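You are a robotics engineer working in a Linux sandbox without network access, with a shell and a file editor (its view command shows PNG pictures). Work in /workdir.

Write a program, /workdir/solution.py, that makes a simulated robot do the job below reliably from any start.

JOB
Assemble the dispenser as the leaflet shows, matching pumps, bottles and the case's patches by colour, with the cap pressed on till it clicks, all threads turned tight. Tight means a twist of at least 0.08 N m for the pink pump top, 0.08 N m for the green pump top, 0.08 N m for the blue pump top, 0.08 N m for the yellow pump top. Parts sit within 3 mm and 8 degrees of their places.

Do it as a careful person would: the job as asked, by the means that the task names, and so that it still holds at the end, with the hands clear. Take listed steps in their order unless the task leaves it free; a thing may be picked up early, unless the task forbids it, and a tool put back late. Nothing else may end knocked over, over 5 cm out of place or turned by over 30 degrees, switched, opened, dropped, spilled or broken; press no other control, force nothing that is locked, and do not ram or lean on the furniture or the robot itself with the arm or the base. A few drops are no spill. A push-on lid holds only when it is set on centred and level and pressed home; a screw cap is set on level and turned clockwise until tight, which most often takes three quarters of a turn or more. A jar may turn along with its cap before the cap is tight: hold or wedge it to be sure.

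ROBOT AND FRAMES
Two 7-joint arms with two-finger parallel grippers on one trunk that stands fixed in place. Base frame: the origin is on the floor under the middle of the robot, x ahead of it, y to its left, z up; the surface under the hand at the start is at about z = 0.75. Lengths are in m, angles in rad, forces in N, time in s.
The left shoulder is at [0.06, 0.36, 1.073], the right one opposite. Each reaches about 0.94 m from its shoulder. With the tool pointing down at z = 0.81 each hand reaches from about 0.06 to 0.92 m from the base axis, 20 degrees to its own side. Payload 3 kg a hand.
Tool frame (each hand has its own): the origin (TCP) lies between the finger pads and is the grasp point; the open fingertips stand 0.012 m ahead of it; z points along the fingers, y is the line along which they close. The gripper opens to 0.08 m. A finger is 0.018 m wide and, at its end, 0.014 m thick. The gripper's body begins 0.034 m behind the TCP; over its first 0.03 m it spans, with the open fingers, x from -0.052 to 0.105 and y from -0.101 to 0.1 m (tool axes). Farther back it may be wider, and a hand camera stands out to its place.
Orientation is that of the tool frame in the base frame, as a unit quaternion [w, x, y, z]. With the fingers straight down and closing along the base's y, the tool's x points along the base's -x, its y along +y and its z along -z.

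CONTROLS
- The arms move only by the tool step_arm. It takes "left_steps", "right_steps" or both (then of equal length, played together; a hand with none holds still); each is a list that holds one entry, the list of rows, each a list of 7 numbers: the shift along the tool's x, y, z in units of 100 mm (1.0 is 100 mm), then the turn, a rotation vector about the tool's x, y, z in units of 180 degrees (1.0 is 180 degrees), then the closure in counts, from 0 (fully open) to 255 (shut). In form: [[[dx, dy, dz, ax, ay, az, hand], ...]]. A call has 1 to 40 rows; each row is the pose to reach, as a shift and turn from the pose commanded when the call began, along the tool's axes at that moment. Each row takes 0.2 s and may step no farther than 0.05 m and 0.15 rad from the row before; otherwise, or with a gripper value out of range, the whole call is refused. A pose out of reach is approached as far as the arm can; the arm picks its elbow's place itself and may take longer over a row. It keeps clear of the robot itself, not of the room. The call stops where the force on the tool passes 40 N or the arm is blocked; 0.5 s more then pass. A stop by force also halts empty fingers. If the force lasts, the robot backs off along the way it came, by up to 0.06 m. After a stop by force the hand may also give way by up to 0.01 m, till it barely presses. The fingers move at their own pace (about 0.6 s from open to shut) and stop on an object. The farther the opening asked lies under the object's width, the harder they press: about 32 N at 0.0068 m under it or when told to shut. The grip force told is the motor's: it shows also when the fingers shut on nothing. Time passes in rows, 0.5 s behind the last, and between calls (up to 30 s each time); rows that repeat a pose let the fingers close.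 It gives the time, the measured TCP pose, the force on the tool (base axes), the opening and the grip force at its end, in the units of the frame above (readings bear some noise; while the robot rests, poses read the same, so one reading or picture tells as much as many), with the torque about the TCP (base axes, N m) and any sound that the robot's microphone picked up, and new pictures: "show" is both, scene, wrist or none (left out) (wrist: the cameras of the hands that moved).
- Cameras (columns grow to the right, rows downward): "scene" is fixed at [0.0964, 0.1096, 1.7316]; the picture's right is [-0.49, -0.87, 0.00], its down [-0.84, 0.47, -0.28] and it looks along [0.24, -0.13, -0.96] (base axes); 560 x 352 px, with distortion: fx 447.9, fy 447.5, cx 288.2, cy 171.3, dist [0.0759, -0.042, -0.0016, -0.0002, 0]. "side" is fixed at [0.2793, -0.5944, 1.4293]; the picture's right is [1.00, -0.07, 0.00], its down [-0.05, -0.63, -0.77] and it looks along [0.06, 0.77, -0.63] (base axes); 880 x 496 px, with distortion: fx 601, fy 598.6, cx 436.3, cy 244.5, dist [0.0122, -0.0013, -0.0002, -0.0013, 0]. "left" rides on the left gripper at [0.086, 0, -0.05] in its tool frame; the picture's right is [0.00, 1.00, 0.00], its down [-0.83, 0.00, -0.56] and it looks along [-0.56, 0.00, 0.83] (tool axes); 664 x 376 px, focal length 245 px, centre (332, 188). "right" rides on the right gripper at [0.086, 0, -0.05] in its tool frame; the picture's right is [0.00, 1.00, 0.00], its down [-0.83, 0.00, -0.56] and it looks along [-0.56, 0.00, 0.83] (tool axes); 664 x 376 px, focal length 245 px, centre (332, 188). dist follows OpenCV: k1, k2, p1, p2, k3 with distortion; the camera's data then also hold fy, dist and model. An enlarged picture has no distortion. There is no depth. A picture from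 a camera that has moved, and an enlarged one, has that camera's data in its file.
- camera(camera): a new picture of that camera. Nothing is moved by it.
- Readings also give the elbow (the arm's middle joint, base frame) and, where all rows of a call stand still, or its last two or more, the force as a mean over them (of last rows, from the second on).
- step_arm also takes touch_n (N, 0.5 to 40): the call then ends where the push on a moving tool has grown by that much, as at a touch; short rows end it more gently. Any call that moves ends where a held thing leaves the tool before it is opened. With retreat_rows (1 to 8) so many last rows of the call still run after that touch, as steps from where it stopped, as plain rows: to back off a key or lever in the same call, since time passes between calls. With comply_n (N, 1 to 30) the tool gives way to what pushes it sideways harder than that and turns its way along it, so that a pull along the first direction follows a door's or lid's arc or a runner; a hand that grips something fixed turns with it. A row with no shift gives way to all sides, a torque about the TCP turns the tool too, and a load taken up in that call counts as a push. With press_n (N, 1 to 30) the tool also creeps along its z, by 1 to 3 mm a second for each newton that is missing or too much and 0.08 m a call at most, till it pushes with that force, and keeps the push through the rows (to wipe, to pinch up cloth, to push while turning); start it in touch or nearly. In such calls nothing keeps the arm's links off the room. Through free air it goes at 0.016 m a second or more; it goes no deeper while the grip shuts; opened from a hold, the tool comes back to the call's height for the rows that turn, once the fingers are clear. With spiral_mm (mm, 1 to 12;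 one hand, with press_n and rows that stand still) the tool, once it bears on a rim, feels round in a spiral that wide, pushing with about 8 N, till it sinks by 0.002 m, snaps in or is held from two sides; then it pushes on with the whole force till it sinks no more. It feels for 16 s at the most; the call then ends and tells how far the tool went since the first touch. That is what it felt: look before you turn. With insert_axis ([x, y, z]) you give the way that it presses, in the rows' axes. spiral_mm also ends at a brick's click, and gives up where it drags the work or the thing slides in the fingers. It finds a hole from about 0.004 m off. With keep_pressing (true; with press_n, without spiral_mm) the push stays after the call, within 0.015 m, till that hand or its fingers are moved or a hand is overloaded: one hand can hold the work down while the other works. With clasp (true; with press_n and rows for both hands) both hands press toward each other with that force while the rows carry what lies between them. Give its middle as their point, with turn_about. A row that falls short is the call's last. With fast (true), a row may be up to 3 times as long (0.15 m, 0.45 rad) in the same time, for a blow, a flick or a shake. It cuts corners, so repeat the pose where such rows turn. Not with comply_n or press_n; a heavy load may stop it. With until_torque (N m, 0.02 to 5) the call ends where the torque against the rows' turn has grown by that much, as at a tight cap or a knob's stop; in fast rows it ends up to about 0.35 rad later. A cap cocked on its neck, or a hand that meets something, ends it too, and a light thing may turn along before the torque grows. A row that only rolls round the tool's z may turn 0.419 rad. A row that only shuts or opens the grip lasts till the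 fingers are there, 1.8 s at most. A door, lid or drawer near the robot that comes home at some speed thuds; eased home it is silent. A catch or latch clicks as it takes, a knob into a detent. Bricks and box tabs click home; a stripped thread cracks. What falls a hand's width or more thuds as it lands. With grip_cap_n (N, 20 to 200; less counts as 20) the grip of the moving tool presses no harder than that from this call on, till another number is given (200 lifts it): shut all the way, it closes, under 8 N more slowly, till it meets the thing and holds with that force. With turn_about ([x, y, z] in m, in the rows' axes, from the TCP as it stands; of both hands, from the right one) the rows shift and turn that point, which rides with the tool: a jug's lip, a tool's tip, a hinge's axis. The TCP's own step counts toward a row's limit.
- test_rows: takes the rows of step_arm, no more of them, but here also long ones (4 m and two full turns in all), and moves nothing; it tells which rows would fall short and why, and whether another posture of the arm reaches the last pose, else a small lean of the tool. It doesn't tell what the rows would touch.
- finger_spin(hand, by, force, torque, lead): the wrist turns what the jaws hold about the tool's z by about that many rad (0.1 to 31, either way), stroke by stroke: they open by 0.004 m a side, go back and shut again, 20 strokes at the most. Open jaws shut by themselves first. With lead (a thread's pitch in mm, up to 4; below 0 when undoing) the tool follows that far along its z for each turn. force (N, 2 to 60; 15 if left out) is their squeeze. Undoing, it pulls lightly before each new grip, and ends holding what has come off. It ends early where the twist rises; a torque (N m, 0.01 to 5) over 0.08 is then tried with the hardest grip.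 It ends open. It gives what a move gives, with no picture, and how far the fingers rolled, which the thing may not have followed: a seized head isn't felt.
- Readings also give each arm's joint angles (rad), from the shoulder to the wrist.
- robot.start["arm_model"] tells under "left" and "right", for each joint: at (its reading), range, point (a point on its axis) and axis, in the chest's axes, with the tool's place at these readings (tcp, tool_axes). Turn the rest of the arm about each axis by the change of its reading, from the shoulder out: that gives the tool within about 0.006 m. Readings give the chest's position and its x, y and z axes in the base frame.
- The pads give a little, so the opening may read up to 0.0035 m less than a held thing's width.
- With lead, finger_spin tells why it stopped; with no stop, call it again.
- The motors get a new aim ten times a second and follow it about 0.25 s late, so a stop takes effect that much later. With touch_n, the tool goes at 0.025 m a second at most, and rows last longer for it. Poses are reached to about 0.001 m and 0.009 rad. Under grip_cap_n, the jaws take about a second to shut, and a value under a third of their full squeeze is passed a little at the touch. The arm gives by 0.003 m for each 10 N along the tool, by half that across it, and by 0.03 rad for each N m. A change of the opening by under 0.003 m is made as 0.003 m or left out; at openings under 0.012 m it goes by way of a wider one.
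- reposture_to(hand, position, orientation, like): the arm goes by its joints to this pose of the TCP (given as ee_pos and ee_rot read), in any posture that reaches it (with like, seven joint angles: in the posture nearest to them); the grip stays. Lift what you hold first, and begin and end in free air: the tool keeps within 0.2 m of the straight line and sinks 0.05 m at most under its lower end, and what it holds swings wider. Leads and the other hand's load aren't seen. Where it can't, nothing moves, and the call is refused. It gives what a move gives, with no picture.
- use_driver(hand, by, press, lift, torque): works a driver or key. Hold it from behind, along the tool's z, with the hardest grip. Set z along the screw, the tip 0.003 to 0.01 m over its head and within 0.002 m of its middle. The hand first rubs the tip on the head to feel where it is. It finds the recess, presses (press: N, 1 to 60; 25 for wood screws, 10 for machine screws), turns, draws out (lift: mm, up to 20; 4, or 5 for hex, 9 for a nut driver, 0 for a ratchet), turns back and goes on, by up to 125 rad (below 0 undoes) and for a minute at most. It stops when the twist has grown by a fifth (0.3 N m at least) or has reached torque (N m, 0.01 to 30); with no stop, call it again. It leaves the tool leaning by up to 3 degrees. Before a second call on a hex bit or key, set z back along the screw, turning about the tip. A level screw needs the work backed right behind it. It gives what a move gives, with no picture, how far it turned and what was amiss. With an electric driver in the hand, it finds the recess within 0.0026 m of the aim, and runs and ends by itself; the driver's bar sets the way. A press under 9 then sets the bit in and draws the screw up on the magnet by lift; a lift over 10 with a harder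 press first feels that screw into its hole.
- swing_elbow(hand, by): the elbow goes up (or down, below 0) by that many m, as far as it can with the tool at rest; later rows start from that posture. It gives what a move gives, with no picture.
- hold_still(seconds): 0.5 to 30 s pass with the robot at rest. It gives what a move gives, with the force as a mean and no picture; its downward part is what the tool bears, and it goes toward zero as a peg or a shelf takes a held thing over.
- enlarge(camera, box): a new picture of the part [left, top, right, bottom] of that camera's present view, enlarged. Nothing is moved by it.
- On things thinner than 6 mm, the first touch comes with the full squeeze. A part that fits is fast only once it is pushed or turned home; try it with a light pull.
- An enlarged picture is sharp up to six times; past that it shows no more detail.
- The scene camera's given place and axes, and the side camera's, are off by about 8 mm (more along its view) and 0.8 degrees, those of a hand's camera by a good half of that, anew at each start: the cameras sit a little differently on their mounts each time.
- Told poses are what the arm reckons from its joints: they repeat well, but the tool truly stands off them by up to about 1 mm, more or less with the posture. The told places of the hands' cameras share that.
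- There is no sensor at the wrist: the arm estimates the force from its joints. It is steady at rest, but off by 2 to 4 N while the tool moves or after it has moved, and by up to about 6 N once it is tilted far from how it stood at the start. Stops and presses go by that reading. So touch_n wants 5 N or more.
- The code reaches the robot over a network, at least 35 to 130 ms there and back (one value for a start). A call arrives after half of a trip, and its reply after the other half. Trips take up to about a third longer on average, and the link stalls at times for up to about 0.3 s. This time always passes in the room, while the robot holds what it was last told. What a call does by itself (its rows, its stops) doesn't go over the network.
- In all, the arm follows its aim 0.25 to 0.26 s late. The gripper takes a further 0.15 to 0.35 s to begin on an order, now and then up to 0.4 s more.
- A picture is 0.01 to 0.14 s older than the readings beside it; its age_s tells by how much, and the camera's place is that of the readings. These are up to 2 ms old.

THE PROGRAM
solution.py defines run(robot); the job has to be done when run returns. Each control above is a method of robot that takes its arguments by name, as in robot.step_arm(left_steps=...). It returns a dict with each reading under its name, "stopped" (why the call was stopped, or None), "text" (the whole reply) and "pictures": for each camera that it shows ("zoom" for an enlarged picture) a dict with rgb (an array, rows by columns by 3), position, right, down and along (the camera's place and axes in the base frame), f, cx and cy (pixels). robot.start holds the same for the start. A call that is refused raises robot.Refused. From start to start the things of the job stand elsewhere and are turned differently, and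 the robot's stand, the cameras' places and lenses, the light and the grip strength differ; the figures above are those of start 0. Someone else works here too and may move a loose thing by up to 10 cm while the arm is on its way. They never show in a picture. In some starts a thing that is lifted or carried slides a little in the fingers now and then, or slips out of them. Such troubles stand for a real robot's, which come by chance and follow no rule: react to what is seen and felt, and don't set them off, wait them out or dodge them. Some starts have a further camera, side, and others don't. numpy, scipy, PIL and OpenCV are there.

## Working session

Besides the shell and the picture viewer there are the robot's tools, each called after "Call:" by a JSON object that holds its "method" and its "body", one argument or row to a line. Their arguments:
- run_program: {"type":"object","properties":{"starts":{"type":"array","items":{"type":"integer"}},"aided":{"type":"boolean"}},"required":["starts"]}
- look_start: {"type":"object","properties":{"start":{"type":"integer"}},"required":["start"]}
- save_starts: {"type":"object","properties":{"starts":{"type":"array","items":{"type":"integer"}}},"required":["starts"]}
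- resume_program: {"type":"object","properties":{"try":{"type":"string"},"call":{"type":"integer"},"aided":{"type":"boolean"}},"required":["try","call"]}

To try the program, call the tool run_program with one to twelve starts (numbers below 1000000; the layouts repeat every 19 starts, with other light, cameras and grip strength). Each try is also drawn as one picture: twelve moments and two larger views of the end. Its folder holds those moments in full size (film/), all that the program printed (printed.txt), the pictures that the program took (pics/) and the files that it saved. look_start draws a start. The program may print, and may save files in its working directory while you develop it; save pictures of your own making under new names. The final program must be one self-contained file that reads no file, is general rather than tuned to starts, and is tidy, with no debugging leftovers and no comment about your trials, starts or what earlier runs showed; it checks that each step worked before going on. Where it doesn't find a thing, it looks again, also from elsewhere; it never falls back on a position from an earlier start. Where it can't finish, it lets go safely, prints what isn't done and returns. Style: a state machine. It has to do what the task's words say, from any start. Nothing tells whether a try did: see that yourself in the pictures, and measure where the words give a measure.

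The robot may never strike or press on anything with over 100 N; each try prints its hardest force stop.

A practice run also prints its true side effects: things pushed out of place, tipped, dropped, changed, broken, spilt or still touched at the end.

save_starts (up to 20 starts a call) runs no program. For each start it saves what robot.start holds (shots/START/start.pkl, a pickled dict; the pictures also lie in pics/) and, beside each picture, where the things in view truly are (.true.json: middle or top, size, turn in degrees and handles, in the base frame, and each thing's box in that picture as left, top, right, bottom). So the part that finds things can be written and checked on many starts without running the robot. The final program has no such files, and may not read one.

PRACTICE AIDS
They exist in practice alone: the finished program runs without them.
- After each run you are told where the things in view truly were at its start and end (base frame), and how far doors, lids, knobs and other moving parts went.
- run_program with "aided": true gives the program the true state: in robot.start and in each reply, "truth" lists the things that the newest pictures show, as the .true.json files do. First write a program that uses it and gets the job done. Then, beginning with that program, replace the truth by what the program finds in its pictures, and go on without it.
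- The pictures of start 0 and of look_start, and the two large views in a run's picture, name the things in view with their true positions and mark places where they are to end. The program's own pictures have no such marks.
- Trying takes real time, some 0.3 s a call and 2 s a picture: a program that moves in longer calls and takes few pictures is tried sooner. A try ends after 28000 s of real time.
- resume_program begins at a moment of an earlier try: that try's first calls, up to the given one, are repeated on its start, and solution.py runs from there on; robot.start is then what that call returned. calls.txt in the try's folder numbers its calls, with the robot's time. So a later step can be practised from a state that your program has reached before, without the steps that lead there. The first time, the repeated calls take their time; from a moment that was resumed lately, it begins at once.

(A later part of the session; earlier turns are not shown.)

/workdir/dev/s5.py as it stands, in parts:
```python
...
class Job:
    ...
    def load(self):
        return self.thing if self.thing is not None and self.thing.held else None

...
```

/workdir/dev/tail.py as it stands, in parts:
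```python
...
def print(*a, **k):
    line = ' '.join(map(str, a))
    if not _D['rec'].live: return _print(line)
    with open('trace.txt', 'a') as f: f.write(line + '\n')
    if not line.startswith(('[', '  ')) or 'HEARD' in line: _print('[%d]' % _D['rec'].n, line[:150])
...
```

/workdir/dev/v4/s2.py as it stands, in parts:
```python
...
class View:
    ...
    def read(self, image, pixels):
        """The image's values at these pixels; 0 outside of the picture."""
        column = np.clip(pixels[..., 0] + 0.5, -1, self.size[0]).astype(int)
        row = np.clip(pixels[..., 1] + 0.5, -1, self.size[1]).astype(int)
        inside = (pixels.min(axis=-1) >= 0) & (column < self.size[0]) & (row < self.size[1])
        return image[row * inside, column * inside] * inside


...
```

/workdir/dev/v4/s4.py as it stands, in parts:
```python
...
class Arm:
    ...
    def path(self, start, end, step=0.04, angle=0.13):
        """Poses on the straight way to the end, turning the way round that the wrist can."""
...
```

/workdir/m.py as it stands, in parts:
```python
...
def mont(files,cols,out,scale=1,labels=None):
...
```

Call:
{"method": "run_program", "body": {
  "starts": [324,325,326,327,328,329,330,331,332,348]
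}}

```text
start 324: the program ran to its end; ended at 803 s after 457 calls; force stops 0; side effects: none; picture: runs/035_start324/film.png
truly, at the start (base frame, m): dispenser case middle [0.464, -0.026, 0.78], turned -87.0 degrees; pink travel bottle middle [0.512, 0.146, 0.806], turned 127.0 degrees; green travel bottle middle [0.472, 0.368, 0.762], turned 2.0 degrees; blue travel bottle middle [0.509, 0.076, 0.806], turned -152.0 degrees; yellow travel bottle middle [0.48, 0.207, 0.806], turned -90.0 degrees; pink pump top middle [0.489, -0.173, 0.819], turned -92.0 degrees; green pump top middle [0.486, -0.281, 0.819], turned -92.0 degrees; blue pump top middle [0.491, -0.119, 0.819], turned -92.0 degrees; yellow pump top middle [0.488, -0.227, 0.819], turned -92.0 degrees; dispenser cap middle [0.367, 0.214, 0.796], turned 76.0 degrees; hand soap pump middle [0.826, -0.186, 0.937], slid to -0.0 (shut 0.0, open 0.013); hand soap bottle collar middle [0.834, -0.193, 0.836], turned -132.0 degrees; dispenser leaflet middle [0.659, -0.109, 0.883], turned -90.0 degrees; hand soap bottle middle [0.834, -0.193, 0.828], turned -132.0 degrees; pump rack middle [0.489, -0.2, 0.794], turned -92.0 degrees; crumpled tissue middle [0.722, 0.319, 0.757], its own corners [[0.655, 0.332, 0.76], [0.708, 0.255, 0.758], [0.788, 0.299, 0.756], [0.753, 0.386, 0.755]], 74% lying open
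truly, at the end (base frame, m): dispenser case middle [0.465, -0.027, 0.78], turned -87.0 degrees; pink travel bottle middle [0.452, -0.015, 0.797], turned 92.0 degrees; green travel bottle middle [0.453, -0.04, 0.797], turned 3.0 degrees; blue travel bottle middle [0.479, -0.039, 0.797], turned -178.0 degrees; yellow travel bottle middle [0.478, -0.013, 0.797], turned -87.0 degrees; pink pump top middle [0.452, -0.015, 0.813], turned -88.0 degrees; green pump top middle [0.453, -0.04, 0.813], turned -86.0 degrees; blue pump top middle [0.478, -0.039, 0.813], turned -88.0 degrees; yellow pump top middle [0.477, -0.013, 0.813], turned -91.0 degrees; dispenser cap middle [0.465, -0.027, 0.835], turned 93.0 degrees; dispenser leaflet middle [0.659, -0.109, 0.883], turned -90.0 degrees; pump rack middle [0.489, -0.2, 0.794], turned -92.0 degrees; bottle board middle [0.438, 0.181, 0.763], turned -91.0 degrees; right desk drawer middle [0.49, -0.003, 0.649], slid to 0.0 (shut 0.0, open 0.35); hand soap pump middle [0.826, -0.186, 0.937], slid to -0.0 (shut 0.0, open 0.013); pointed cap middle [0.827, -0.065, 0.841], turned -90.0 degrees
truly, parts that move: hand soap pump slides from 0 (shut) to 13 (open) mm: -0 at the start, -0 to -0 on the way, -0 at the end; sprayer button slides from 0 (shut) to 4 (open) mm: -0 at the start, -0 to -0 on the way, -0 at the end; right desk drawer slides from 0 (shut) to 350 (open) mm: 0 at the start, 0 to 0 on the way, 0 at the end; left desk drawer slides from 0 (shut) to 350 (open) mm: 0 at the start, 0 to 0 on the way, 0 at the end
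Setback (move the pink bottle): the left arm was stopped: stopped in row 12 (left hand): the held thing left the tool; the commanded pose is now the measured one
Setback (move the green bottle): the left arm was stopped: stopped in row 36 (left hand): the held thing left the tool; the commanded pose is now the measured one
The dispenser is assembled.

start 325: the program ran to its end; ended at 679 s after 374 calls; force stops 0; side effects: none; picture: runs/035_start325/film.png
truly, at the start (base frame, m): dispenser case middle [0.436, 0.008, 0.78], turned -63.0 degrees; pink travel bottle middle [0.41, 0.154, 0.806], turned -98.0 degrees; green travel bottle middle [0.511, 0.255, 0.762], turned 176.0 degrees; blue travel bottle middle [0.372, 0.085, 0.806], turned -153.0 degrees; yellow travel bottle middle [0.417, 0.207, 0.806], turned -98.0 degrees; pink pump top middle [0.406, -0.152, 0.819], turned -84.0 degrees; green pump top middle [0.417, -0.26, 0.819], turned -84.0 degrees; blue pump top middle [0.401, -0.099, 0.819], turned -84.0 degrees; yellow pump top middle [0.412, -0.206, 0.819], turned -84.0 degrees; dispenser cap middle [0.313, 0.164, 0.796], turned 8.0 degrees; hand soap pump middle [0.776, -0.186, 0.937], slid to -0.0 (shut 0.0, open 0.013); hand soap bottle collar middle [0.784, -0.193, 0.836], turned -132.0 degrees; dispenser leaflet middle [0.6, 0.022, 0.883], turned -89.0 degrees; crumpled tissue middle [0.672, 0.319, 0.757], its own corners [[0.605, 0.332, 0.76], [0.658, 0.255, 0.758], [0.738, 0.299, 0.756], [0.703, 0.386, 0.755]], 74% lying open; hand soap bottle middle [0.784, -0.193, 0.828], turned -132.0 degrees; round cap middle [0.783, -0.099, 0.829], turned -82.0 degrees
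truly, at the end (base frame, m): dispenser case middle [0.438, 0.011, 0.78], turned -61.0 degrees; pink travel bottle middle [0.42, 0.017, 0.797], turned -151.0 degrees; green travel bottle middle [0.433, -0.007, 0.797], turned 29.0 degrees; blue travel bottle middle [0.455, 0.006, 0.797], turned 29.0 degrees; yellow travel bottle middle [0.442, 0.029, 0.797], turned -61.0 degrees; pink pump top middle [0.419, 0.017, 0.813], turned -85.0 degrees; green pump top middle [0.433, -0.007, 0.813], turned -60.0 degrees; blue pump top middle [0.455, 0.006, 0.813], turned -64.0 degrees; yellow pump top middle [0.442, 0.029, 0.813], turned -63.0 degrees; dispenser cap middle [0.438, 0.011, 0.835], turned 29.0 degrees; dispenser leaflet middle [0.6, 0.022, 0.883], turned -89.0 degrees; pump rack middle [0.409, -0.179, 0.794], turned -84.0 degrees; bottle board middle [0.374, 0.187, 0.763], turned -98.0 degrees; right desk drawer middle [0.44, -0.003, 0.649], slid to 0.0 (shut 0.0, open 0.35); pointed cap middle [0.777, -0.065, 0.841], turned -90.0 degrees; hand soap pump middle [0.776, -0.186, 0.937], slid to -0.0 (shut 0.0, open 0.013)
truly, parts that move: hand soap pump slides from 0 (shut) to 13 (open) mm: -0 at the start, -0 to -0 on the way, -0 at the end; right desk drawer slides from 0 (shut) to 350 (open) mm: 0 at the start, 0 to 0 on the way, 0 at the end; left desk drawer slides from 0 (shut) to 350 (open) mm: 0 at the start, 0 to 0 on the way, 0 at the end
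The dispenser is assembled.

start 326: the program ran to its end; ended at 616 s after 333 calls; force stops 0; side effects: none; picture: runs/035_start326/film.png
truly, at the start (base frame, m): dispenser case middle [0.49, -0.058, 0.78], turned -107.0 degrees; pink travel bottle middle [0.495, 0.086, 0.806], turned -89.0 degrees; green travel bottle middle [0.426, 0.285, 0.762], turned 135.0 degrees; blue travel bottle middle [0.496, 0.032, 0.806], turned -89.0 degrees; yellow travel bottle middle [0.494, 0.14, 0.806], turned -89.0 degrees; pink pump top middle [0.436, -0.207, 0.819], turned -87.0 degrees; green pump top middle [0.441, -0.315, 0.819], turned -87.0 degrees; blue pump top middle [0.434, -0.153, 0.819], turned -87.0 degrees; yellow pump top middle [0.439, -0.261, 0.819], turned -87.0 degrees; dispenser cap middle [0.404, 0.085, 0.796], turned -13.0 degrees; dispenser leaflet middle [0.654, -0.062, 0.883], turned -91.0 degrees; pump rack middle [0.438, -0.234, 0.794], turned -87.0 degrees; hand soap pump middle [0.826, -0.236, 0.937], slid to -0.0 (shut 0.0, open 0.013); bottle board middle [0.454, 0.112, 0.763], turned -89.0 degrees; hand soap bottle collar middle [0.834, -0.243, 0.836], turned -132.0 degrees; crumpled tissue middle [0.722, 0.269, 0.757], its own corners [[0.655, 0.282, 0.76], [0.708, 0.205, 0.758], [0.788, 0.249, 0.756], [0.753, 0.336, 0.755]], 74% lying open
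truly, at the end (base frame, m): dispenser case middle [0.491, -0.055, 0.78], turned -108.0 degrees; pink travel bottle middle [0.483, -0.039, 0.797], turned -17.0 degrees; green travel bottle middle [0.475, -0.063, 0.797], turned -17.0 degrees; blue travel bottle middle [0.5, -0.071, 0.797], turned -18.0 degrees; yellow travel bottle middle [0.507, -0.046, 0.797], turned -18.0 degrees; pink pump top middle [0.482, -0.039, 0.813], turned -109.0 degrees; green pump top middle [0.475, -0.063, 0.813], turned -109.0 degrees; blue pump top middle [0.499, -0.071, 0.813], turned -109.0 degrees; yellow pump top middle [0.507, -0.046, 0.813], turned -110.0 degrees; dispenser cap middle [0.491, -0.055, 0.835], turned -18.0 degrees; dispenser leaflet middle [0.654, -0.062, 0.883], turned -91.0 degrees; pump rack middle [0.438, -0.234, 0.794], turned -87.0 degrees; bottle board middle [0.454, 0.113, 0.763], turned -89.0 degrees; right desk drawer middle [0.49, -0.053, 0.649], slid to 0.0 (shut 0.0, open 0.35); hand soap pump middle [0.826, -0.236, 0.937], slid to -0.0 (shut 0.0, open 0.013); hand soap bottle collar middle [0.834, -0.243, 0.836], turned -132.0 degrees
truly, parts that move: hand soap pump slides from 0 (shut) to 13 (open) mm: -0 at the start, -0 to -0 on the way, -0 at the end; right desk drawer slides from 0 (shut) to 350 (open) mm: 0 at the start, 0 to 0 on the way, 0 at the end; left desk drawer slides from 0 (shut) to 350 (open) mm: 0 at the start, 0 to 0 on the way, 0 at the end
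The dispenser is assembled.

start 327: the program ran to its end; ended at 668 s after 368 calls; force stops 0; side effects: none; picture: runs/035_start327/film.png
truly, at the start (base frame, m): dispenser case middle [0.415, -0.06, 0.78], turned -78.0 degrees; pink travel bottle middle [0.393, 0.115, 0.806], turned 49.0 degrees; green travel bottle middle [0.436, 0.221, 0.762], turned -150.0 degrees; blue travel bottle middle [0.376, 0.047, 0.806], turned -77.0 degrees; yellow travel bottle middle [0.352, 0.152, 0.806], turned -77.0 degrees; pink pump top middle [0.372, -0.21, 0.819], turned -82.0 degrees; green pump top middle [0.386, -0.317, 0.819], turned -82.0 degrees; blue pump top middle [0.365, -0.157, 0.819], turned -82.0 degrees; yellow pump top middle [0.379, -0.264, 0.819], turned -82.0 degrees; dispenser cap middle [0.259, 0.064, 0.796], turned 156.0 degrees; crumpled tissue middle [0.622, 0.269, 0.757], its own corners [[0.555, 0.282, 0.76], [0.608, 0.205, 0.758], [0.688, 0.249, 0.756], [0.653, 0.336, 0.755]], 74% lying open; hand soap pump middle [0.726, -0.236, 0.937], slid to -0.0 (shut 0.0, open 0.013); USB plug middle [0.766, 0.196, 0.758], turned 82.0 degrees; dispenser leaflet middle [0.565, -0.06, 0.883], turned -90.0 degrees; leather pouch middle [0.753, 0.048, 0.789]; pump rack middle [0.376, -0.237, 0.794], turned -82.0 degrees
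truly, at the end (base frame, m): dispenser case middle [0.415, -0.056, 0.78], turned -78.0 degrees; pink travel bottle middle [0.4, -0.046, 0.797], turned 12.0 degrees; green travel bottle middle [0.406, -0.072, 0.797], turned -168.0 degrees; blue travel bottle middle [0.431, -0.066, 0.797], turned -78.0 degrees; yellow travel bottle middle [0.426, -0.04, 0.797], turned -78.0 degrees; pink pump top middle [0.399, -0.046, 0.813], turned -86.0 degrees; green pump top middle [0.406, -0.072, 0.813], turned -80.0 degrees; blue pump top middle [0.43, -0.066, 0.813], turned -84.0 degrees; yellow pump top middle [0.425, -0.041, 0.813], turned -80.0 degrees; dispenser cap middle [0.415, -0.056, 0.835], turned -168.0 degrees; dispenser leaflet middle [0.565, -0.06, 0.883], turned -90.0 degrees; pump rack middle [0.376, -0.237, 0.794], turned -82.0 degrees; bottle board middle [0.319, 0.117, 0.763], turned -78.0 degrees; hand soap pump middle [0.726, -0.236, 0.937], slid to -0.0 (shut 0.0, open 0.013); right desk drawer middle [0.39, -0.053, 0.649], slid to 0.0 (shut 0.0, open 0.35); round cap middle [0.733, -0.15, 0.829], turned -82.0 degrees
truly, parts that move: hand soap pump slides from 0 (shut) to 13 (open) mm: -0 at the start, -0 to -0 on the way, -0 at the end; sprayer button slides from 0 (shut) to 4 (open) mm: -0 at the start, -0 to -0 on the way, -0 at the end; right desk drawer slides from 0 (shut) to 350 (open) mm: 0 at the start, 0 to 0 on the way, 0 at the end; left desk drawer slides from 0 (shut) to 350 (open) mm: 0 at the start, 0 to 0 on the way, 0 at the end
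The dispenser is assembled.

start 328: the program ran to its end; ended at 646 s after 350 calls; force stops 0; side effects: none; picture: runs/035_start328/film.png
truly, at the start (base frame, m): dispenser case middle [0.383, 0.093, 0.78], turned -104.0 degrees; pink travel bottle middle [0.387, 0.241, 0.806], turned -100.0 degrees; green travel bottle middle [0.445, 0.43, 0.762], turned -106.0 degrees; blue travel bottle middle [0.377, 0.188, 0.806], turned -100.0 degrees; yellow travel bottle middle [0.396, 0.295, 0.806], turned -100.0 degrees; pink pump top middle [0.353, -0.075, 0.819], turned -99.0 degrees; green pump top middle [0.337, -0.182, 0.819], turned -99.0 degrees; blue pump top middle [0.361, -0.022, 0.819], turned -99.0 degrees; yellow pump top middle [0.345, -0.129, 0.819], turned -99.0 degrees; dispenser cap middle [0.328, 0.366, 0.796], turned 169.0 degrees; pump rack middle [0.349, -0.102, 0.794], turned -99.0 degrees; dispenser leaflet middle [0.565, 0.09, 0.883], turned -90.0 degrees; hand soap pump middle [0.726, -0.086, 0.937], slid to -0.0 (shut 0.0, open 0.013); bottle board middle [0.352, 0.275, 0.763], turned -100.0 degrees; crumpled tissue middle [0.622, 0.419, 0.757], its own corners [[0.555, 0.432, 0.76], [0.608, 0.355, 0.758], [0.688, 0.399, 0.756], [0.653, 0.486, 0.755]], 74% lying open; right desk drawer middle [0.39, 0.097, 0.649], slid to 0.0 (shut 0.0, open 0.35)
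truly, at the end (base frame, m): dispenser case middle [0.38, 0.095, 0.78], turned -104.0 degrees; pink travel bottle middle [0.37, 0.11, 0.797], turned -104.0 degrees; green travel bottle middle [0.364, 0.086, 0.797], turned -104.0 degrees; blue travel bottle middle [0.389, 0.079, 0.797], turned -104.0 degrees; yellow travel bottle middle [0.396, 0.104, 0.797], turned -104.0 degrees; pink pump top middle [0.369, 0.111, 0.813], turned -102.0 degrees; green pump top middle [0.364, 0.086, 0.813], turned -105.0 degrees; blue pump top middle [0.389, 0.079, 0.813], turned -106.0 degrees; yellow pump top middle [0.395, 0.104, 0.813], turned -106.0 degrees; dispenser cap middle [0.38, 0.095, 0.835], turned 166.0 degrees; dispenser leaflet middle [0.565, 0.09, 0.883], turned -90.0 degrees; pump rack middle [0.349, -0.102, 0.794], turned -99.0 degrees; bottle board middle [0.352, 0.275, 0.763], turned -100.0 degrees; right desk drawer middle [0.39, 0.097, 0.649], slid to 0.0 (shut 0.0, open 0.35); hand soap pump middle [0.726, -0.086, 0.937], slid to -0.0 (shut 0.0, open 0.013); hand soap bottle collar middle [0.734, -0.093, 0.836], turned -132.0 degrees
truly, parts that move: hand soap pump slides from 0 (shut) to 13 (open) mm: -0 at the start, -0 to -0 on the way, -0 at the end; right desk drawer slides from 0 (shut) to 350 (open) mm: 0 at the start, 0 to 0 on the way, 0 at the end; sprayer button slides from 0 (shut) to 4 (open) mm: -0 at the start, -0 to -0 on the way, -0 at the end
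Setback (move the green bottle): the green bottle is not where it was
The dispenser is assembled.

start 329: the program ran to its end; ended at 604 s after 315 calls; force stops 0; side effects: none; picture: runs/035_start329/film.png
truly, at the start (base frame, m): dispenser case middle [0.73, 0.0, 0.78], turned -116.0 degrees; pink travel bottle middle [0.723, 0.153, 0.806], turned -85.0 degrees; green travel bottle middle [0.668, 0.356, 0.762], turned 149.0 degrees; blue travel bottle middle [0.728, 0.099, 0.806], turned -85.0 degrees; yellow travel bottle middle [0.719, 0.206, 0.806], turned -85.0 degrees; pink pump top middle [0.716, -0.162, 0.819], turned -96.0 degrees; green pump top middle [0.705, -0.27, 0.819], turned -96.0 degrees; blue pump top middle [0.721, -0.109, 0.819], turned -96.0 degrees; yellow pump top middle [0.71, -0.216, 0.819], turned -96.0 degrees; dispenser cap middle [0.66, 0.138, 0.796], turned 114.0 degrees; bottle board middle [0.681, 0.176, 0.763], turned -85.0 degrees; pump rack middle [0.713, -0.189, 0.794], turned -96.0 degrees; dispenser leaflet middle [0.912, 0.0, 0.883], turned -90.0 degrees
truly, at the end (base frame, m): dispenser case middle [0.731, 0.0, 0.78], turned -114.0 degrees; pink travel bottle middle [0.723, 0.016, 0.797], turned -24.0 degrees; green travel bottle middle [0.713, -0.007, 0.797], turned -24.0 degrees; blue travel bottle middle [0.737, -0.017, 0.797], turned 66.0 degrees; yellow travel bottle middle [0.747, 0.006, 0.797], turned 156.0 degrees; pink pump top middle [0.723, 0.017, 0.813], turned -115.0 degrees; green pump top middle [0.713, -0.007, 0.813], turned -116.0 degrees; blue pump top middle [0.737, -0.017, 0.813], turned -116.0 degrees; yellow pump top middle [0.747, 0.006, 0.813], turned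 -112.0 degrees; dispenser cap middle [0.731, 0.0, 0.835], turned 66.0 degrees; dispenser leaflet middle [0.912, 0.0, 0.883], turned -90.0 degrees; pump rack middle [0.713, -0.189, 0.794], turned -96.0 degrees; bottle board middle [0.68, 0.176, 0.763], turned -86.0 degrees; right desk drawer middle [0.74, -0.003, 0.649], slid to 0.0 (shut 0.0, open 0.35); pointed cap middle [1.076, -0.065, 0.841], turned -90.0 degrees; hand soap pump middle [1.076, -0.186, 0.937], slid to -0.0 (shut 0.0, open 0.013)
truly, parts that move: right desk drawer slides from 0 (shut) to 350 (open) mm: 0 at the start, 0 to 0 on the way, 0 at the end; hand soap pump slides from 0 (shut) to 13 (open) mm: -0 at the start, -0 to -0 on the way, -0 at the end; left desk drawer slides from 0 (shut) to 350 (open) mm: 0 at the start, 0 to 0 on the way, 0 at the end
The dispenser is assembled.

start 330: the program ran to its end; ended at 571 s after 308 calls; force stops 0; side effects: none; picture: runs/035_start330/film.png
truly, at the start (base frame, m): dispenser case middle [0.398, -0.018, 0.78], turned -97.0 degrees; pink travel bottle middle [0.385, 0.138, 0.806], turned -83.0 degrees; green travel bottle middle [0.373, 0.246, 0.806], turned -83.0 degrees; blue travel bottle middle [0.392, 0.085, 0.806], turned -83.0 degrees; yellow travel bottle middle [0.415, 0.206, 0.806], turned -28.0 degrees; pink pump top middle [0.358, -0.161, 0.819], turned -99.0 degrees; green pump top middle [0.342, -0.268, 0.819], turned -99.0 degrees; blue pump top middle [0.367, -0.108, 0.819], turned -99.0 degrees; yellow pump top middle [0.35, -0.214, 0.819], turned -99.0 degrees; dispenser cap middle [0.248, 0.133, 0.793], turned -31.0 degrees; hand soap pump middle [0.726, -0.186, 0.937], slid to -0.0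 (shut 0.0, open 0.013); hand soap bottle collar middle [0.734, -0.193, 0.836], turned -132.0 degrees; hand soap bottle middle [0.734, -0.193, 0.828], turned -132.0 degrees; dispenser leaflet middle [0.555, 0.017, 0.883], turned -91.0 degrees; round cap middle [0.733, -0.1, 0.829], turned -82.0 degrees; pointed cap middle [0.726, -0.065, 0.841], turned -90.0 degrees
truly, at the end (base frame, m): dispenser case middle [0.399, -0.017, 0.78], turned -98.0 degrees; pink travel bottle middle [0.388, -0.002, 0.797], turned -98.0 degrees; green travel bottle middle [0.384, -0.028, 0.797], turned -8.0 degrees; blue travel bottle middle [0.41, -0.031, 0.797], turned -99.0 degrees; yellow travel bottle middle [0.414, -0.005, 0.797], turned -98.0 degrees; pink pump top middle [0.388, -0.002, 0.813], turned -99.0 degrees; green pump top middle [0.384, -0.028, 0.813], turned -100.0 degrees; blue pump top middle [0.41, -0.031, 0.813], turned -97.0 degrees; yellow pump top middle [0.414, -0.005, 0.813], turned -101.0 degrees; dispenser cap middle [0.399, -0.017, 0.835], turned -8.0 degrees; dispenser leaflet middle [0.555, 0.017, 0.883], turned -91.0 degrees; pump rack middle [0.354, -0.188, 0.794], turned -99.0 degrees; bottle board middle [0.342, 0.161, 0.763], turned -83.0 degrees; right desk drawer middle [0.39, -0.003, 0.649], slid to 0.0 (shut 0.0, open 0.35); hand soap pump middle [0.726, -0.186, 0.937], slid to -0.0 (shut 0.0, open 0.013); round cap middle [0.733, -0.1, 0.829], turned -82.0 degrees
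truly, parts that move: hand soap pump slides from 0 (shut) to 13 (open) mm: -0 at the start, -0 to -0 on the way, -0 at the end; sprayer button slides from 0 (shut) to 4 (open) mm: -0 at the start, -0 to -0 on the way, -0 at the end; right desk drawer slides from 0 (shut) to 350 (open) mm: 0 at the start, 0 to 0 on the way, 0 at the end
The dispenser is assembled.

start 331: the program ran to its end; ended at 583 s after 315 calls; force stops 0; side effects: none; picture: runs/035_start331/film.png
truly, at the start (base frame, m): dispenser case middle [0.5, 0.042, 0.78], turned -103.0 degrees; pink travel bottle middle [0.474, 0.186, 0.806], turned -97.0 degrees; green travel bottle middle [0.47, 0.387, 0.762], turned 10.0 degrees; blue travel bottle middle [0.467, 0.132, 0.806], turned -97.0 degrees; yellow travel bottle middle [0.481, 0.24, 0.806], turned -97.0 degrees; pink pump top middle [0.425, -0.122, 0.819], turned -84.0 degrees; green pump top middle [0.436, -0.229, 0.819], turned -84.0 degrees; blue pump top middle [0.42, -0.068, 0.819], turned -84.0 degrees; yellow pump top middle [0.431, -0.176, 0.819], turned -84.0 degrees; dispenser cap middle [0.384, 0.3, 0.796], turned 48.0 degrees; hand soap pump middle [0.826, -0.136, 0.937], slid to -0.0 (shut 0.0, open 0.013); bottle board middle [0.438, 0.218, 0.763], turned -97.0 degrees; hand soap bottle collar middle [0.834, -0.143, 0.836], turned -132.0 degrees; pump rack middle [0.428, -0.149, 0.794], turned -84.0 degrees; dispenser leaflet middle [0.654, 0.062, 0.883], turned -90.0 degrees; hand soap bottle middle [0.834, -0.143, 0.828], turned -132.0 degrees
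truly, at the end (base frame, m): dispenser case middle [0.502, 0.042, 0.78], turned -102.0 degrees; pink travel bottle middle [0.493, 0.058, 0.797], turned -103.0 degrees; green travel bottle middle [0.487, 0.033, 0.797], turned 168.0 degrees; blue travel bottle middle [0.512, 0.026, 0.797], turned -102.0 degrees; yellow travel bottle middle [0.518, 0.052, 0.797], turned -102.0 degrees; pink pump top middle [0.492, 0.058, 0.813], turned -104.0 degrees; green pump top middle [0.487, 0.033, 0.813], turned -104.0 degrees; blue pump top middle [0.512, 0.026, 0.813], turned -104.0 degrees; yellow pump top middle [0.518, 0.052, 0.813], turned -100.0 degrees; dispenser cap middle [0.502, 0.042, 0.835], turned 78.0 degrees; dispenser leaflet middle [0.654, 0.062, 0.883], turned -90.0 degrees; pump rack middle [0.428, -0.149, 0.794], turned -84.0 degrees; bottle board middle [0.436, 0.219, 0.763], turned -99.0 degrees; right desk drawer middle [0.49, 0.047, 0.649], slid to 0.0 (shut 0.0, open 0.35); hand soap pump middle [0.826, -0.136, 0.937], slid to -0.0 (shut 0.0, open 0.013); hand soap bottle collar middle [0.834, -0.143, 0.836], turned -132.0 degrees
truly, parts that move: hand soap pump slides from 0 (shut) to 13 (open) mm: -0 at the start, -0 to -0 on the way, -0 at the end; right desk drawer slides from 0 (shut) to 350 (open) mm: 0 at the start, 0 to 0 on the way, 0 at the end; left desk drawer slides from 0 (shut) to 350 (open) mm: 0 at the start, 0 to 0 on the way, 0 at the end
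The dispenser is assembled.

start 332: the program ran to its end; ended at 904 s after 582 calls; force stops 0; side effects: none; picture: runs/035_start332/film.png
truly, at the start (base frame, m): dispenser case middle [0.413, -0.01, 0.78], turned -71.0 degrees; pink travel bottle middle [0.431, 0.144, 0.806], turned -92.0 degrees; green travel bottle middle [0.475, 0.245, 0.806], turned 128.0 degrees; blue travel bottle middle [0.463, 0.073, 0.806], turned 80.0 degrees; yellow travel bottle middle [0.467, 0.199, 0.806], turned -65.0 degrees; pink pump top middle [0.375, -0.159, 0.819], turned -86.0 degrees; green pump top middle [0.382, -0.267, 0.819], turned -86.0 degrees; blue pump top middle [0.371, -0.105, 0.819], turned -86.0 degrees; yellow pump top middle [0.378, -0.213, 0.819], turned -86.0 degrees; dispenser cap middle [0.318, 0.113, 0.796], turned -140.0 degrees; hand soap pump middle [0.776, -0.186, 0.937], slid to -0.0 (shut 0.0, open 0.013); hand soap bottle collar middle [0.784, -0.193, 0.836], turned -132.0 degrees; crumpled tissue middle [0.672, 0.319, 0.757], its own corners [[0.605, 0.332, 0.76], [0.658, 0.255, 0.758], [0.738, 0.299, 0.756], [0.703, 0.386, 0.755]], 74% lying open; hand soap bottle middle [0.784, -0.193, 0.828], turned -132.0 degrees; round cap middle [0.783, -0.1, 0.829], turned -82.0 degrees; hair tie middle [0.735, 0.415, 0.752]
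truly, at the end (base frame, m): dispenser case middle [0.392, -0.015, 0.78], turned -74.0 degrees; pink travel bottle middle [0.43, 0.143, 0.806], turned -93.0 degrees; green travel bottle middle [0.436, 0.25, 0.806], turned 87.0 degrees; blue travel bottle middle [0.408, -0.023, 0.797], turned -164.0 degrees; yellow travel bottle middle [0.401, 0.002, 0.797], turned -164.0 degrees; pink pump top middle [0.375, -0.159, 0.819], turned -86.0 degrees; green pump top middle [0.382, -0.267, 0.819], turned -86.0 degrees; blue pump top middle [0.409, -0.023, 0.813], turned 104.0 degrees; yellow pump top middle [0.401, 0.002, 0.813], turned -79.0 degrees; dispenser cap middle [0.317, 0.114, 0.796], turned -141.0 degrees; dispenser leaflet middle [0.601, -0.003, 0.883], turned -90.0 degrees; pump rack middle [0.377, -0.186, 0.794], turned -86.0 degrees; bottle board middle [0.392, 0.172, 0.763], turned -93.0 degrees
truly, parts that move: hand soap pump slides from 0 (shut) to 13 (open) mm: -0 at the start, -0 to -0 on the way, -0 at the end; right desk drawer slides from 0 (shut) to 350 (open) mm: 0 at the start, 0 to 0 on the way, 0 at the end; left desk drawer slides from 0 (shut) to 350 (open) mm: 0 at the start, 0 to 0 on the way, 0 at the end
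Setback (move the blue bottle): the left arm was stopped: stopped in row 5 (left hand): the held thing left the tool; the commanded pose is now the measured one
Setback (move the blue bottle to the case): the blue bottle is not where it was put
Setback (move the blue bottle to the case): the blue bottle was stopped on its way down
Setback (move the blue bottle to the case): the blue bottle does not go into its place
Setback (move the blue bottle to the case): the blue bottle does not go into its place
Setback (move the blue bottle to the case): the left arm was stopped: stopped in row 8 (left hand): the held thing left the tool; the commanded pose is now the measured one
Setback (move the blue bottle to the case): the blue bottle has slipped out
Setback (move the blue bottle to the case): the blue bottle is not where it was put
Not done: the blue bottle is not in the case; the pink pump is not screwed tight; the pink bottle is not in the case; the green pump is not screwed tight; the green bottle is not in the case; the cap is not pressed on.

start 348: the program ran to its end; ended at 817 s after 453 calls; force stops 0; side effects: none; picture: runs/035_start348/film.png
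truly, at the start (base frame, m): dispenser case middle [0.73, 0.0, 0.78], turned -116.0 degrees; pink travel bottle middle [0.723, 0.153, 0.806], turned -85.0 degrees; green travel bottle middle [0.668, 0.356, 0.762], turned 149.0 degrees; blue travel bottle middle [0.728, 0.099, 0.806], turned -85.0 degrees; yellow travel bottle middle [0.719, 0.206, 0.806], turned -85.0 degrees; pink pump top middle [0.716, -0.162, 0.819], turned -96.0 degrees; green pump top middle [0.705, -0.27, 0.819], turned -96.0 degrees; blue pump top middle [0.721, -0.109, 0.819], turned -96.0 degrees; yellow pump top middle [0.71, -0.216, 0.819], turned -96.0 degrees; dispenser cap middle [0.66, 0.138, 0.796], turned 114.0 degrees; bottle board middle [0.681, 0.176, 0.763], turned -85.0 degrees; pump rack middle [0.713, -0.189, 0.794], turned -96.0 degrees
truly, at the end (base frame, m): dispenser case middle [0.732, 0.002, 0.78], turned -116.0 degrees; pink travel bottle middle [0.726, 0.019, 0.797], turned 64.0 degrees; green travel bottle middle [0.715, -0.005, 0.797], turned -26.0 degrees; blue travel bottle middle [0.738, -0.015, 0.797], turned 64.0 degrees; yellow travel bottle middle [0.749, 0.007, 0.797], turned 154.0 degrees; pink pump top middle [0.726, 0.019, 0.813], turned -116.0 degrees; green pump top middle [0.714, -0.004, 0.813], turned -119.0 degrees; blue pump top middle [0.738, -0.015, 0.813], turned -117.0 degrees; yellow pump top middle [0.749, 0.008, 0.813], turned -118.0 degrees; dispenser cap middle [0.732, 0.002, 0.835], turned 64.0 degrees; dispenser leaflet middle [0.912, 0.0, 0.883], turned -90.0 degrees; pump rack middle [0.713, -0.19, 0.794], turned -96.0 degrees; bottle board middle [0.68, 0.176, 0.763], turned -86.0 degrees; right desk drawer middle [0.74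, -0.003, 0.649], slid to 0.0 (shut 0.0, open 0.35); pointed cap middle [1.076, -0.065, 0.841], turned -90.0 degrees; hand soap pump middle [1.076, -0.186, 0.937], slid to -0.0 (shut 0.0, open 0.013)
truly, parts that move: right desk drawer slides from 0 (shut) to 350 (open) mm: 0 at the start, 0 to 0 on the way, 0 at the end; hand soap pump slides from 0 (shut) to 13 (open) mm: -0 at the start, -0 to -0 on the way, -0 at the end; left desk drawer slides from 0 (shut) to 350 (open) mm: 0 at the start, 0 to 0 on the way, 0 at the end
Setback (move the pink pump): the pink pump was stopped on its way down
Setback (move the pink pump): the pink pump was stopped on its way down
Setback (move the pink pump): the left arm fell short
Setback (move the pink pump): the left arm fell short
The dispenser is assembled.
```

```bash
cd /workdir; cat dev/bare.py; sed -n 1,3p runs/035_start332/calls.txt; ls runs/035_start332/pics | wc -l; ls runs/035_start332/pics | head -5; grep -n finger_spin runs/035_start332/calls.txt runs/035_start325/calls.txt runs/035_start327/calls.txt; cat m.py
```

```text
"""offline helper for runs of the final build (no log.pkl): exec(open('/workdir/dev/bare.py').read()); t,lens=first(run); v=view(run,'302',lens,opening)"""
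exec(open('/workdir/dev/state.py').read())
import glob,json
def files(run): return [f for f in sorted(glob.glob(f'/workdir/runs/{run}/pics/*.png')) if not os.path.basename(f).startswith('000')]
def view(run,n,lens,w=0.034):
    f=n if '/' in n else glob.glob(f'/workdir/runs/{run}/pics/{n}_*.png')[0]
    return View(dict(json.load(open(f[:-3]+'json')),rgb=cv2.imread(f)[...,::-1].copy()),lens,w)
def first(run,verbose=False):
    fs=files(run); n=next(i for i,f in enumerate(fs) if json.load(open(f[:-3]+'json'))['position'][2]<1.03)
    lens=Lens(); V=[view(run,f,lens,0.08) for f in fs[:n]]
    t=Table(); t.find(t.board,V[:2]); t.leaflet=Leaflet.among(calibrate(lens,V),V); t.update(V); h=t.height_error(V)
    if verbose: print(n,'views; lens',lens.error.pos/MM,turn_vector(lens.error.rot)/DEG,'height error',h/MM,'cast',lens.cast)
    lens.error=lens.error.shifted(Z@CAMERA.rot*h); t.update(V)
    return t,lens,V
def cached(run):
    f=f'/tmp/bare_{run}.pkl'; P=lambda p:None if p is None else (p.pos,p.rot)
    if not os.path.exists(f):
        t,lens,V=first(run,True)
        pickle.dump(dict(lens=(P(lens.error),lens.cast),leaflet=(P(t.leaflet.pose),t.leaflet.margin),things={x.name:P(x.pose) for x in t.all_things()}),open(f,'wb'))
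    d=pickle.load(open(f,'rb')); lens=Lens(); lens.error=Pose(*d['lens'][0]); lens.cast=d['lens'][1]; lens.calibrated=True
    t=Table(); t.leaflet=Leaflet(Pose(*d['leaflet'][0]),d['leaflet'][1])
    for x in t.all_things(): x.put(d['things'][x.name] and Pose(*d['things'][x.name]))
    return t,lens
1 1.4 s step_arm
2 5.1 s step_arm
3 7.3 s step_arm
382
000_left.json
000_left.png
000_right.json
000_right.png
000_scene.json
runs/035_start332/calls.txt:126:126 237.8 s finger_spin
runs/035_start332/calls.txt:186:186 349.3 s finger_spin
runs/035_start325/calls.txt:78:78 166.9 s finger_spin
runs/035_start325/calls.txt:137:137 281.5 s finger_spin
runs/035_start325/calls.txt:200:200 402.9 s finger_spin
runs/035_start325/calls.txt:320:320 609.4 s finger_spin
runs/035_start327/calls.txt:75:75 158.9 s finger_spin
runs/035_start327/calls.txt:131:131 271.0 s finger_spin
runs/035_start327/calls.txt:189:189 386.0 s finger_spin
runs/035_start327/calls.txt:293:293 571.2 s finger_spin
import cv2,numpy as np,sys
def mont(files,cols,out,scale=1,labels=None):
    ims=[cv2.imread(f) if isinstance(f,str) else f for f in files]
    ims=[cv2.resize(i,None,fx=scale,fy=scale,interpolation=cv2.INTER_CUBIC if scale>1 else cv2.INTER_AREA) for i in ims]
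    h=max(i.shape[0] for i in ims);w=max(i.shape[1] for i in ims)
    rows=(len(ims)+cols-1)//cols
    M=np.zeros((rows*h,cols*w,3),np.uint8)
    for k,i in enumerate(ims):
        r,c=divmod(k,cols);M[r*h:r*h+i.shape[0],c*w:c*w+i.shape[1]]=i
        cv2.putText(M,str(labels[k] if labels else k),(c*w+3,r*h+16),0,0.55,(0,255,255),2)
    cv2.imwrite(out,M)
```

View /workdir/runs/035_start332/film.png

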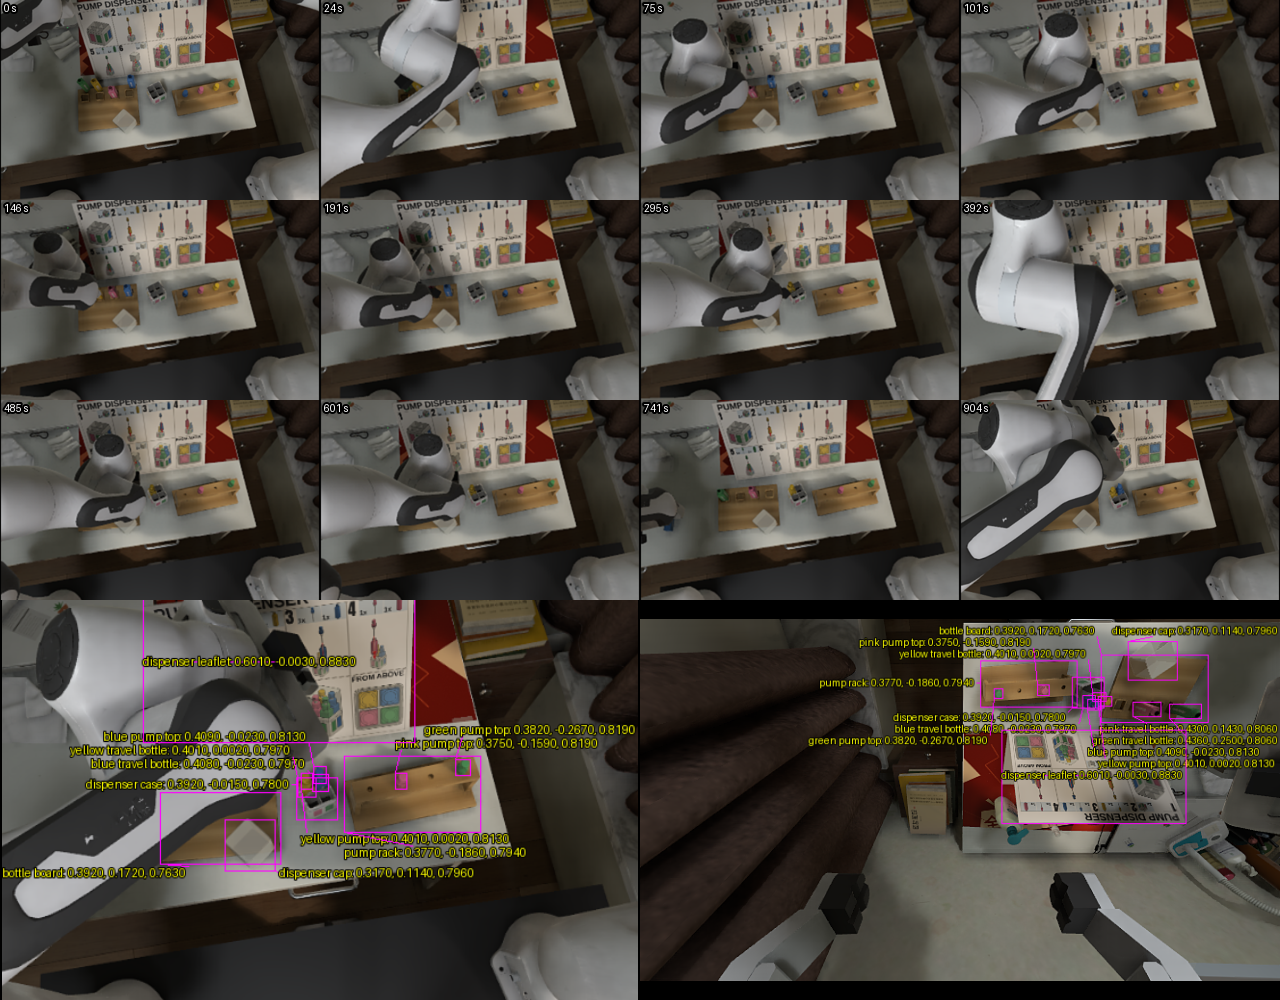

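```bash
cd /workdir; python - <<'EOF'
import glob,json,os
exec(open('m.py').read())
fs=[f for f in sorted(glob.glob('runs/035_start332/pics/*.png')) if int(os.path.basename(f)[:3])>=186]
L=[]
for f in fs:
    j=json.load(open(f[:-3]+'json')); L.append((os.path.basename(f)[:3],round(j['position'][2],2)))
print(' '.join(f'{a}:{b}' for a,b in L))
sel=[f for f,(a,b) in zip(fs,L) if int(a)<260][:30]
mont(sel[:24],4,'/tmp/a.png',0.5,[os.path.basename(f)[:3] for f in sel])
EOF
sed -n 186,260p runs/035_start332/calls.txt | awk '{printf "%s:%s:%s ", $1,$2,substr($4,1,4)}'
```

```text
186:0.99 190:0.99 195:0.94 203:0.98 206:0.98 208:0.94 219:0.97 221:0.93 226:0.93 229:1.01 233:0.96 238:0.97 242:1.23 243:1.23 245:1.22 246:1.22 249:1.22 250:1.22 252:1.2 253:1.2 256:1.22 259:1.01 266:1.24 267:1.24 269:1.19 270:1.19 272:1.23 273:1.23 275:1.23 276:1.23 278:1.21 279:1.21 281:1.23 285:0.95 290:0.95 295:0.95 302:0.95 307:0.95 314:0.95 319:0.95 326:0.95 333:0.95 340:0.95 348:0.95 355:0.95 360:0.95 366:0.95 376:1.23 377:1.23 379:1.22 380:1.22 382:1.22 383:1.22 385:1.2 386:1.2 388:1.22 391:0.95 397:0.95 405:0.95 410:0.95 415:0.95 420:0.95 426:0.95 431:0.95 436:0.95 441:0.95 446:0.95 452:0.95 458:0.95 463:0.95 470:1.23 471:1.23 473:1.21 474:1.21 477:1.18 478:1.18 480:1.23 481:1.23 483:1.23 484:1.23 486:1.2 487:1.2 495:1.13 496:1.13 499:1.12 500:1.12 502:1.08 503:1.08 505:1.13 506:1.13 508:1.13 509:1.13 511:1.11 512:1.11 518:0.9 520:0.86 525:0.85 528:0.85 533:0.9 538:0.94 540:0.9 545:0.89 550:1.13 551:1.13 554:1.11 555:1.11 557:1.08 558:1.08 560:1.13 561:1.13 563:1.13 564:1.13 566:1.1 567:1.1 572:0.9 574:0.86 580:0.85 582:0.86 586:1.14 587:1.14 589:1.12 590:1.12 592:1.14 593:1.14 595:1.14 596:1.14 598:1.12 599:1.12 605:0.94 607:0.9 612:0.89 615:0.93 618:0.88 624:0.89
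186:349.3:fing 187:350.6:step 188:352.0:step 189:352.4:test 190:354.2:step 191:355.2:step 192:355.2:enla 193:356.9:step 194:356.9:enla 195:358.0:step 196:359.6:step 197:360.8:step 198:362.0:step 199:362.0:enla 200:364.6:step 201:365.5:step 202:365.6:enla 203:366.7:step 204:370.3:step 205:370.3:enla 206:371.5:step 207:375.6:step 208:376.6:step 209:378.4:step 210:378.4:enla 211:379.9:step 212:383.2:step 213:386.8:step 214:386.9:came 215:387.0:enla 216:389.6:step 217:389.6:came 218:389.7:enla 219:392.1:step 220:392.1:came 221:392.2:enla 222:394.8:step 223:394.9:came 224:394.9:enla 225:397.8:test 226:399.0:step 227:399.1:enla 228:403.0:step 229:403.9:step 230:404.0:enla 231:405.2:step 232:408.6:step 233:409.8:step 234:413.1:step 235:416.9:step 236:417.0:came 237:417.0:enla 238:421.2:step 239:421.3:came 240:421.4:enla 241:423.7:step 242:423.8:came 243:423.9:enla 244:426.3:step 245:426.3:came 246:426.4:enla 247:429.0:step 248:429.0:came 249:429.1:enla 250:433.4:step 251:433.4:enla 252:436.6:step 253:438.1:step 254:438.2:enla 255:439.3:step 256:440.8:step 257:441.9:step 258:442.9:step 259:442.9:enla 260:444.1:step 
```

View /tmp/a.png

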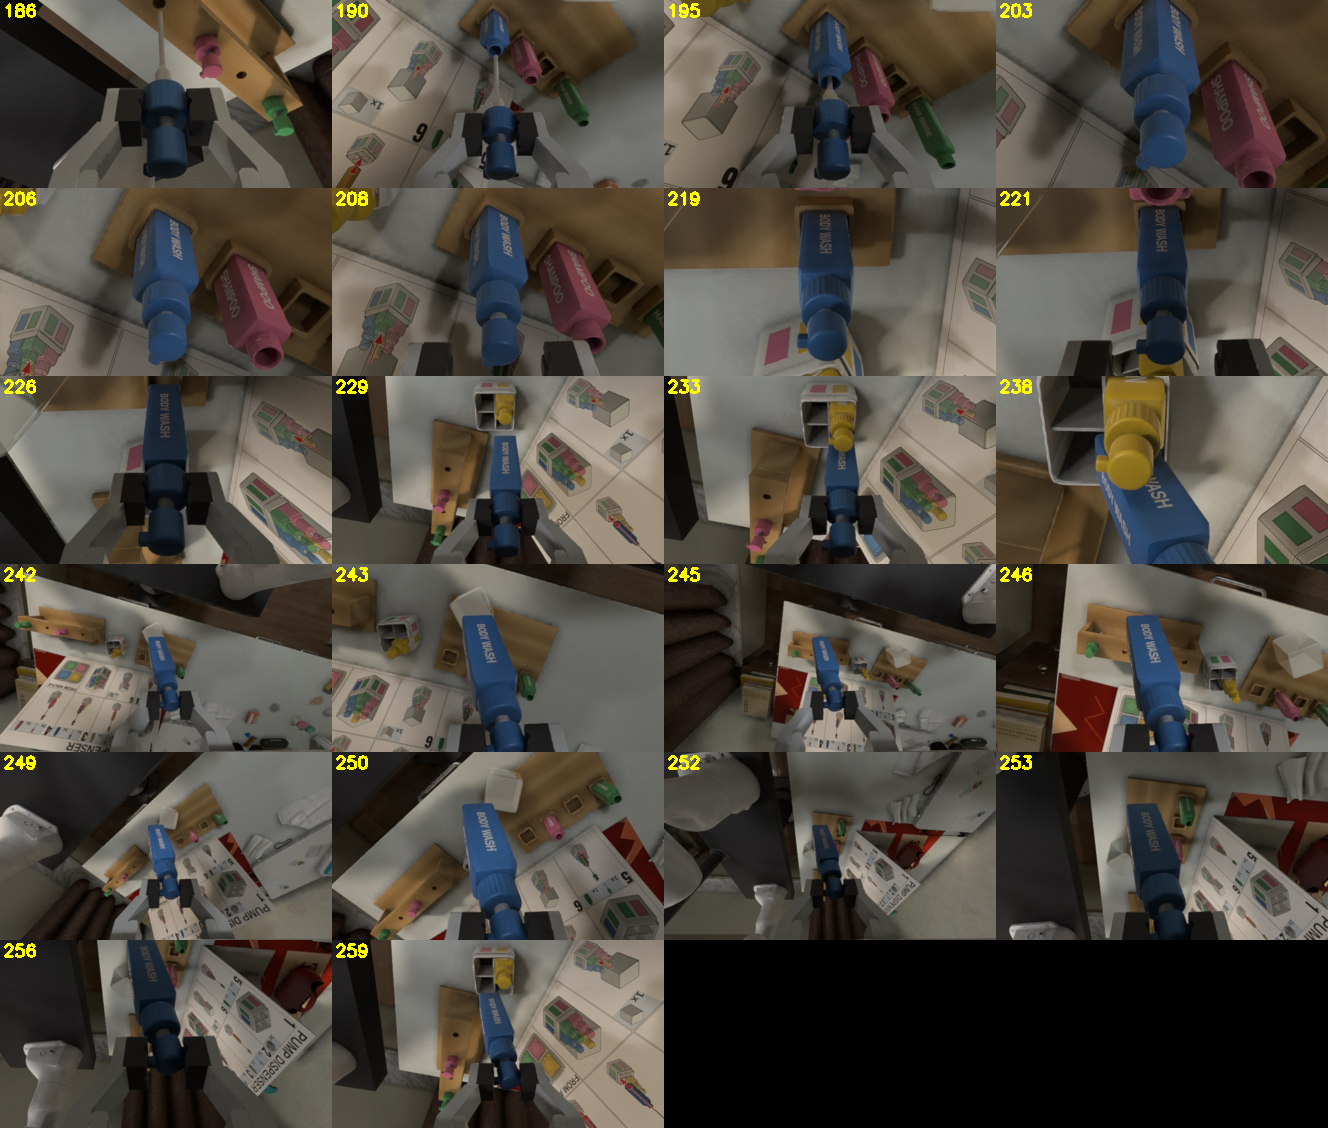

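```bash
cd /workdir; python - <<'EOF'
import glob,json,os
exec(open('m.py').read())
P=lambda n:glob.glob(f'runs/035_start332/pics/{n}_*.png')[0]
ns=['238','259','285','290','333','366','391','463','470','495','518','528','538','545','550','572','582','586','605','612','615','618','624']
mont([P(n) for n in ns],4,'/tmp/a.png',0.55,ns)
EOF
```

```text
(no output)
```

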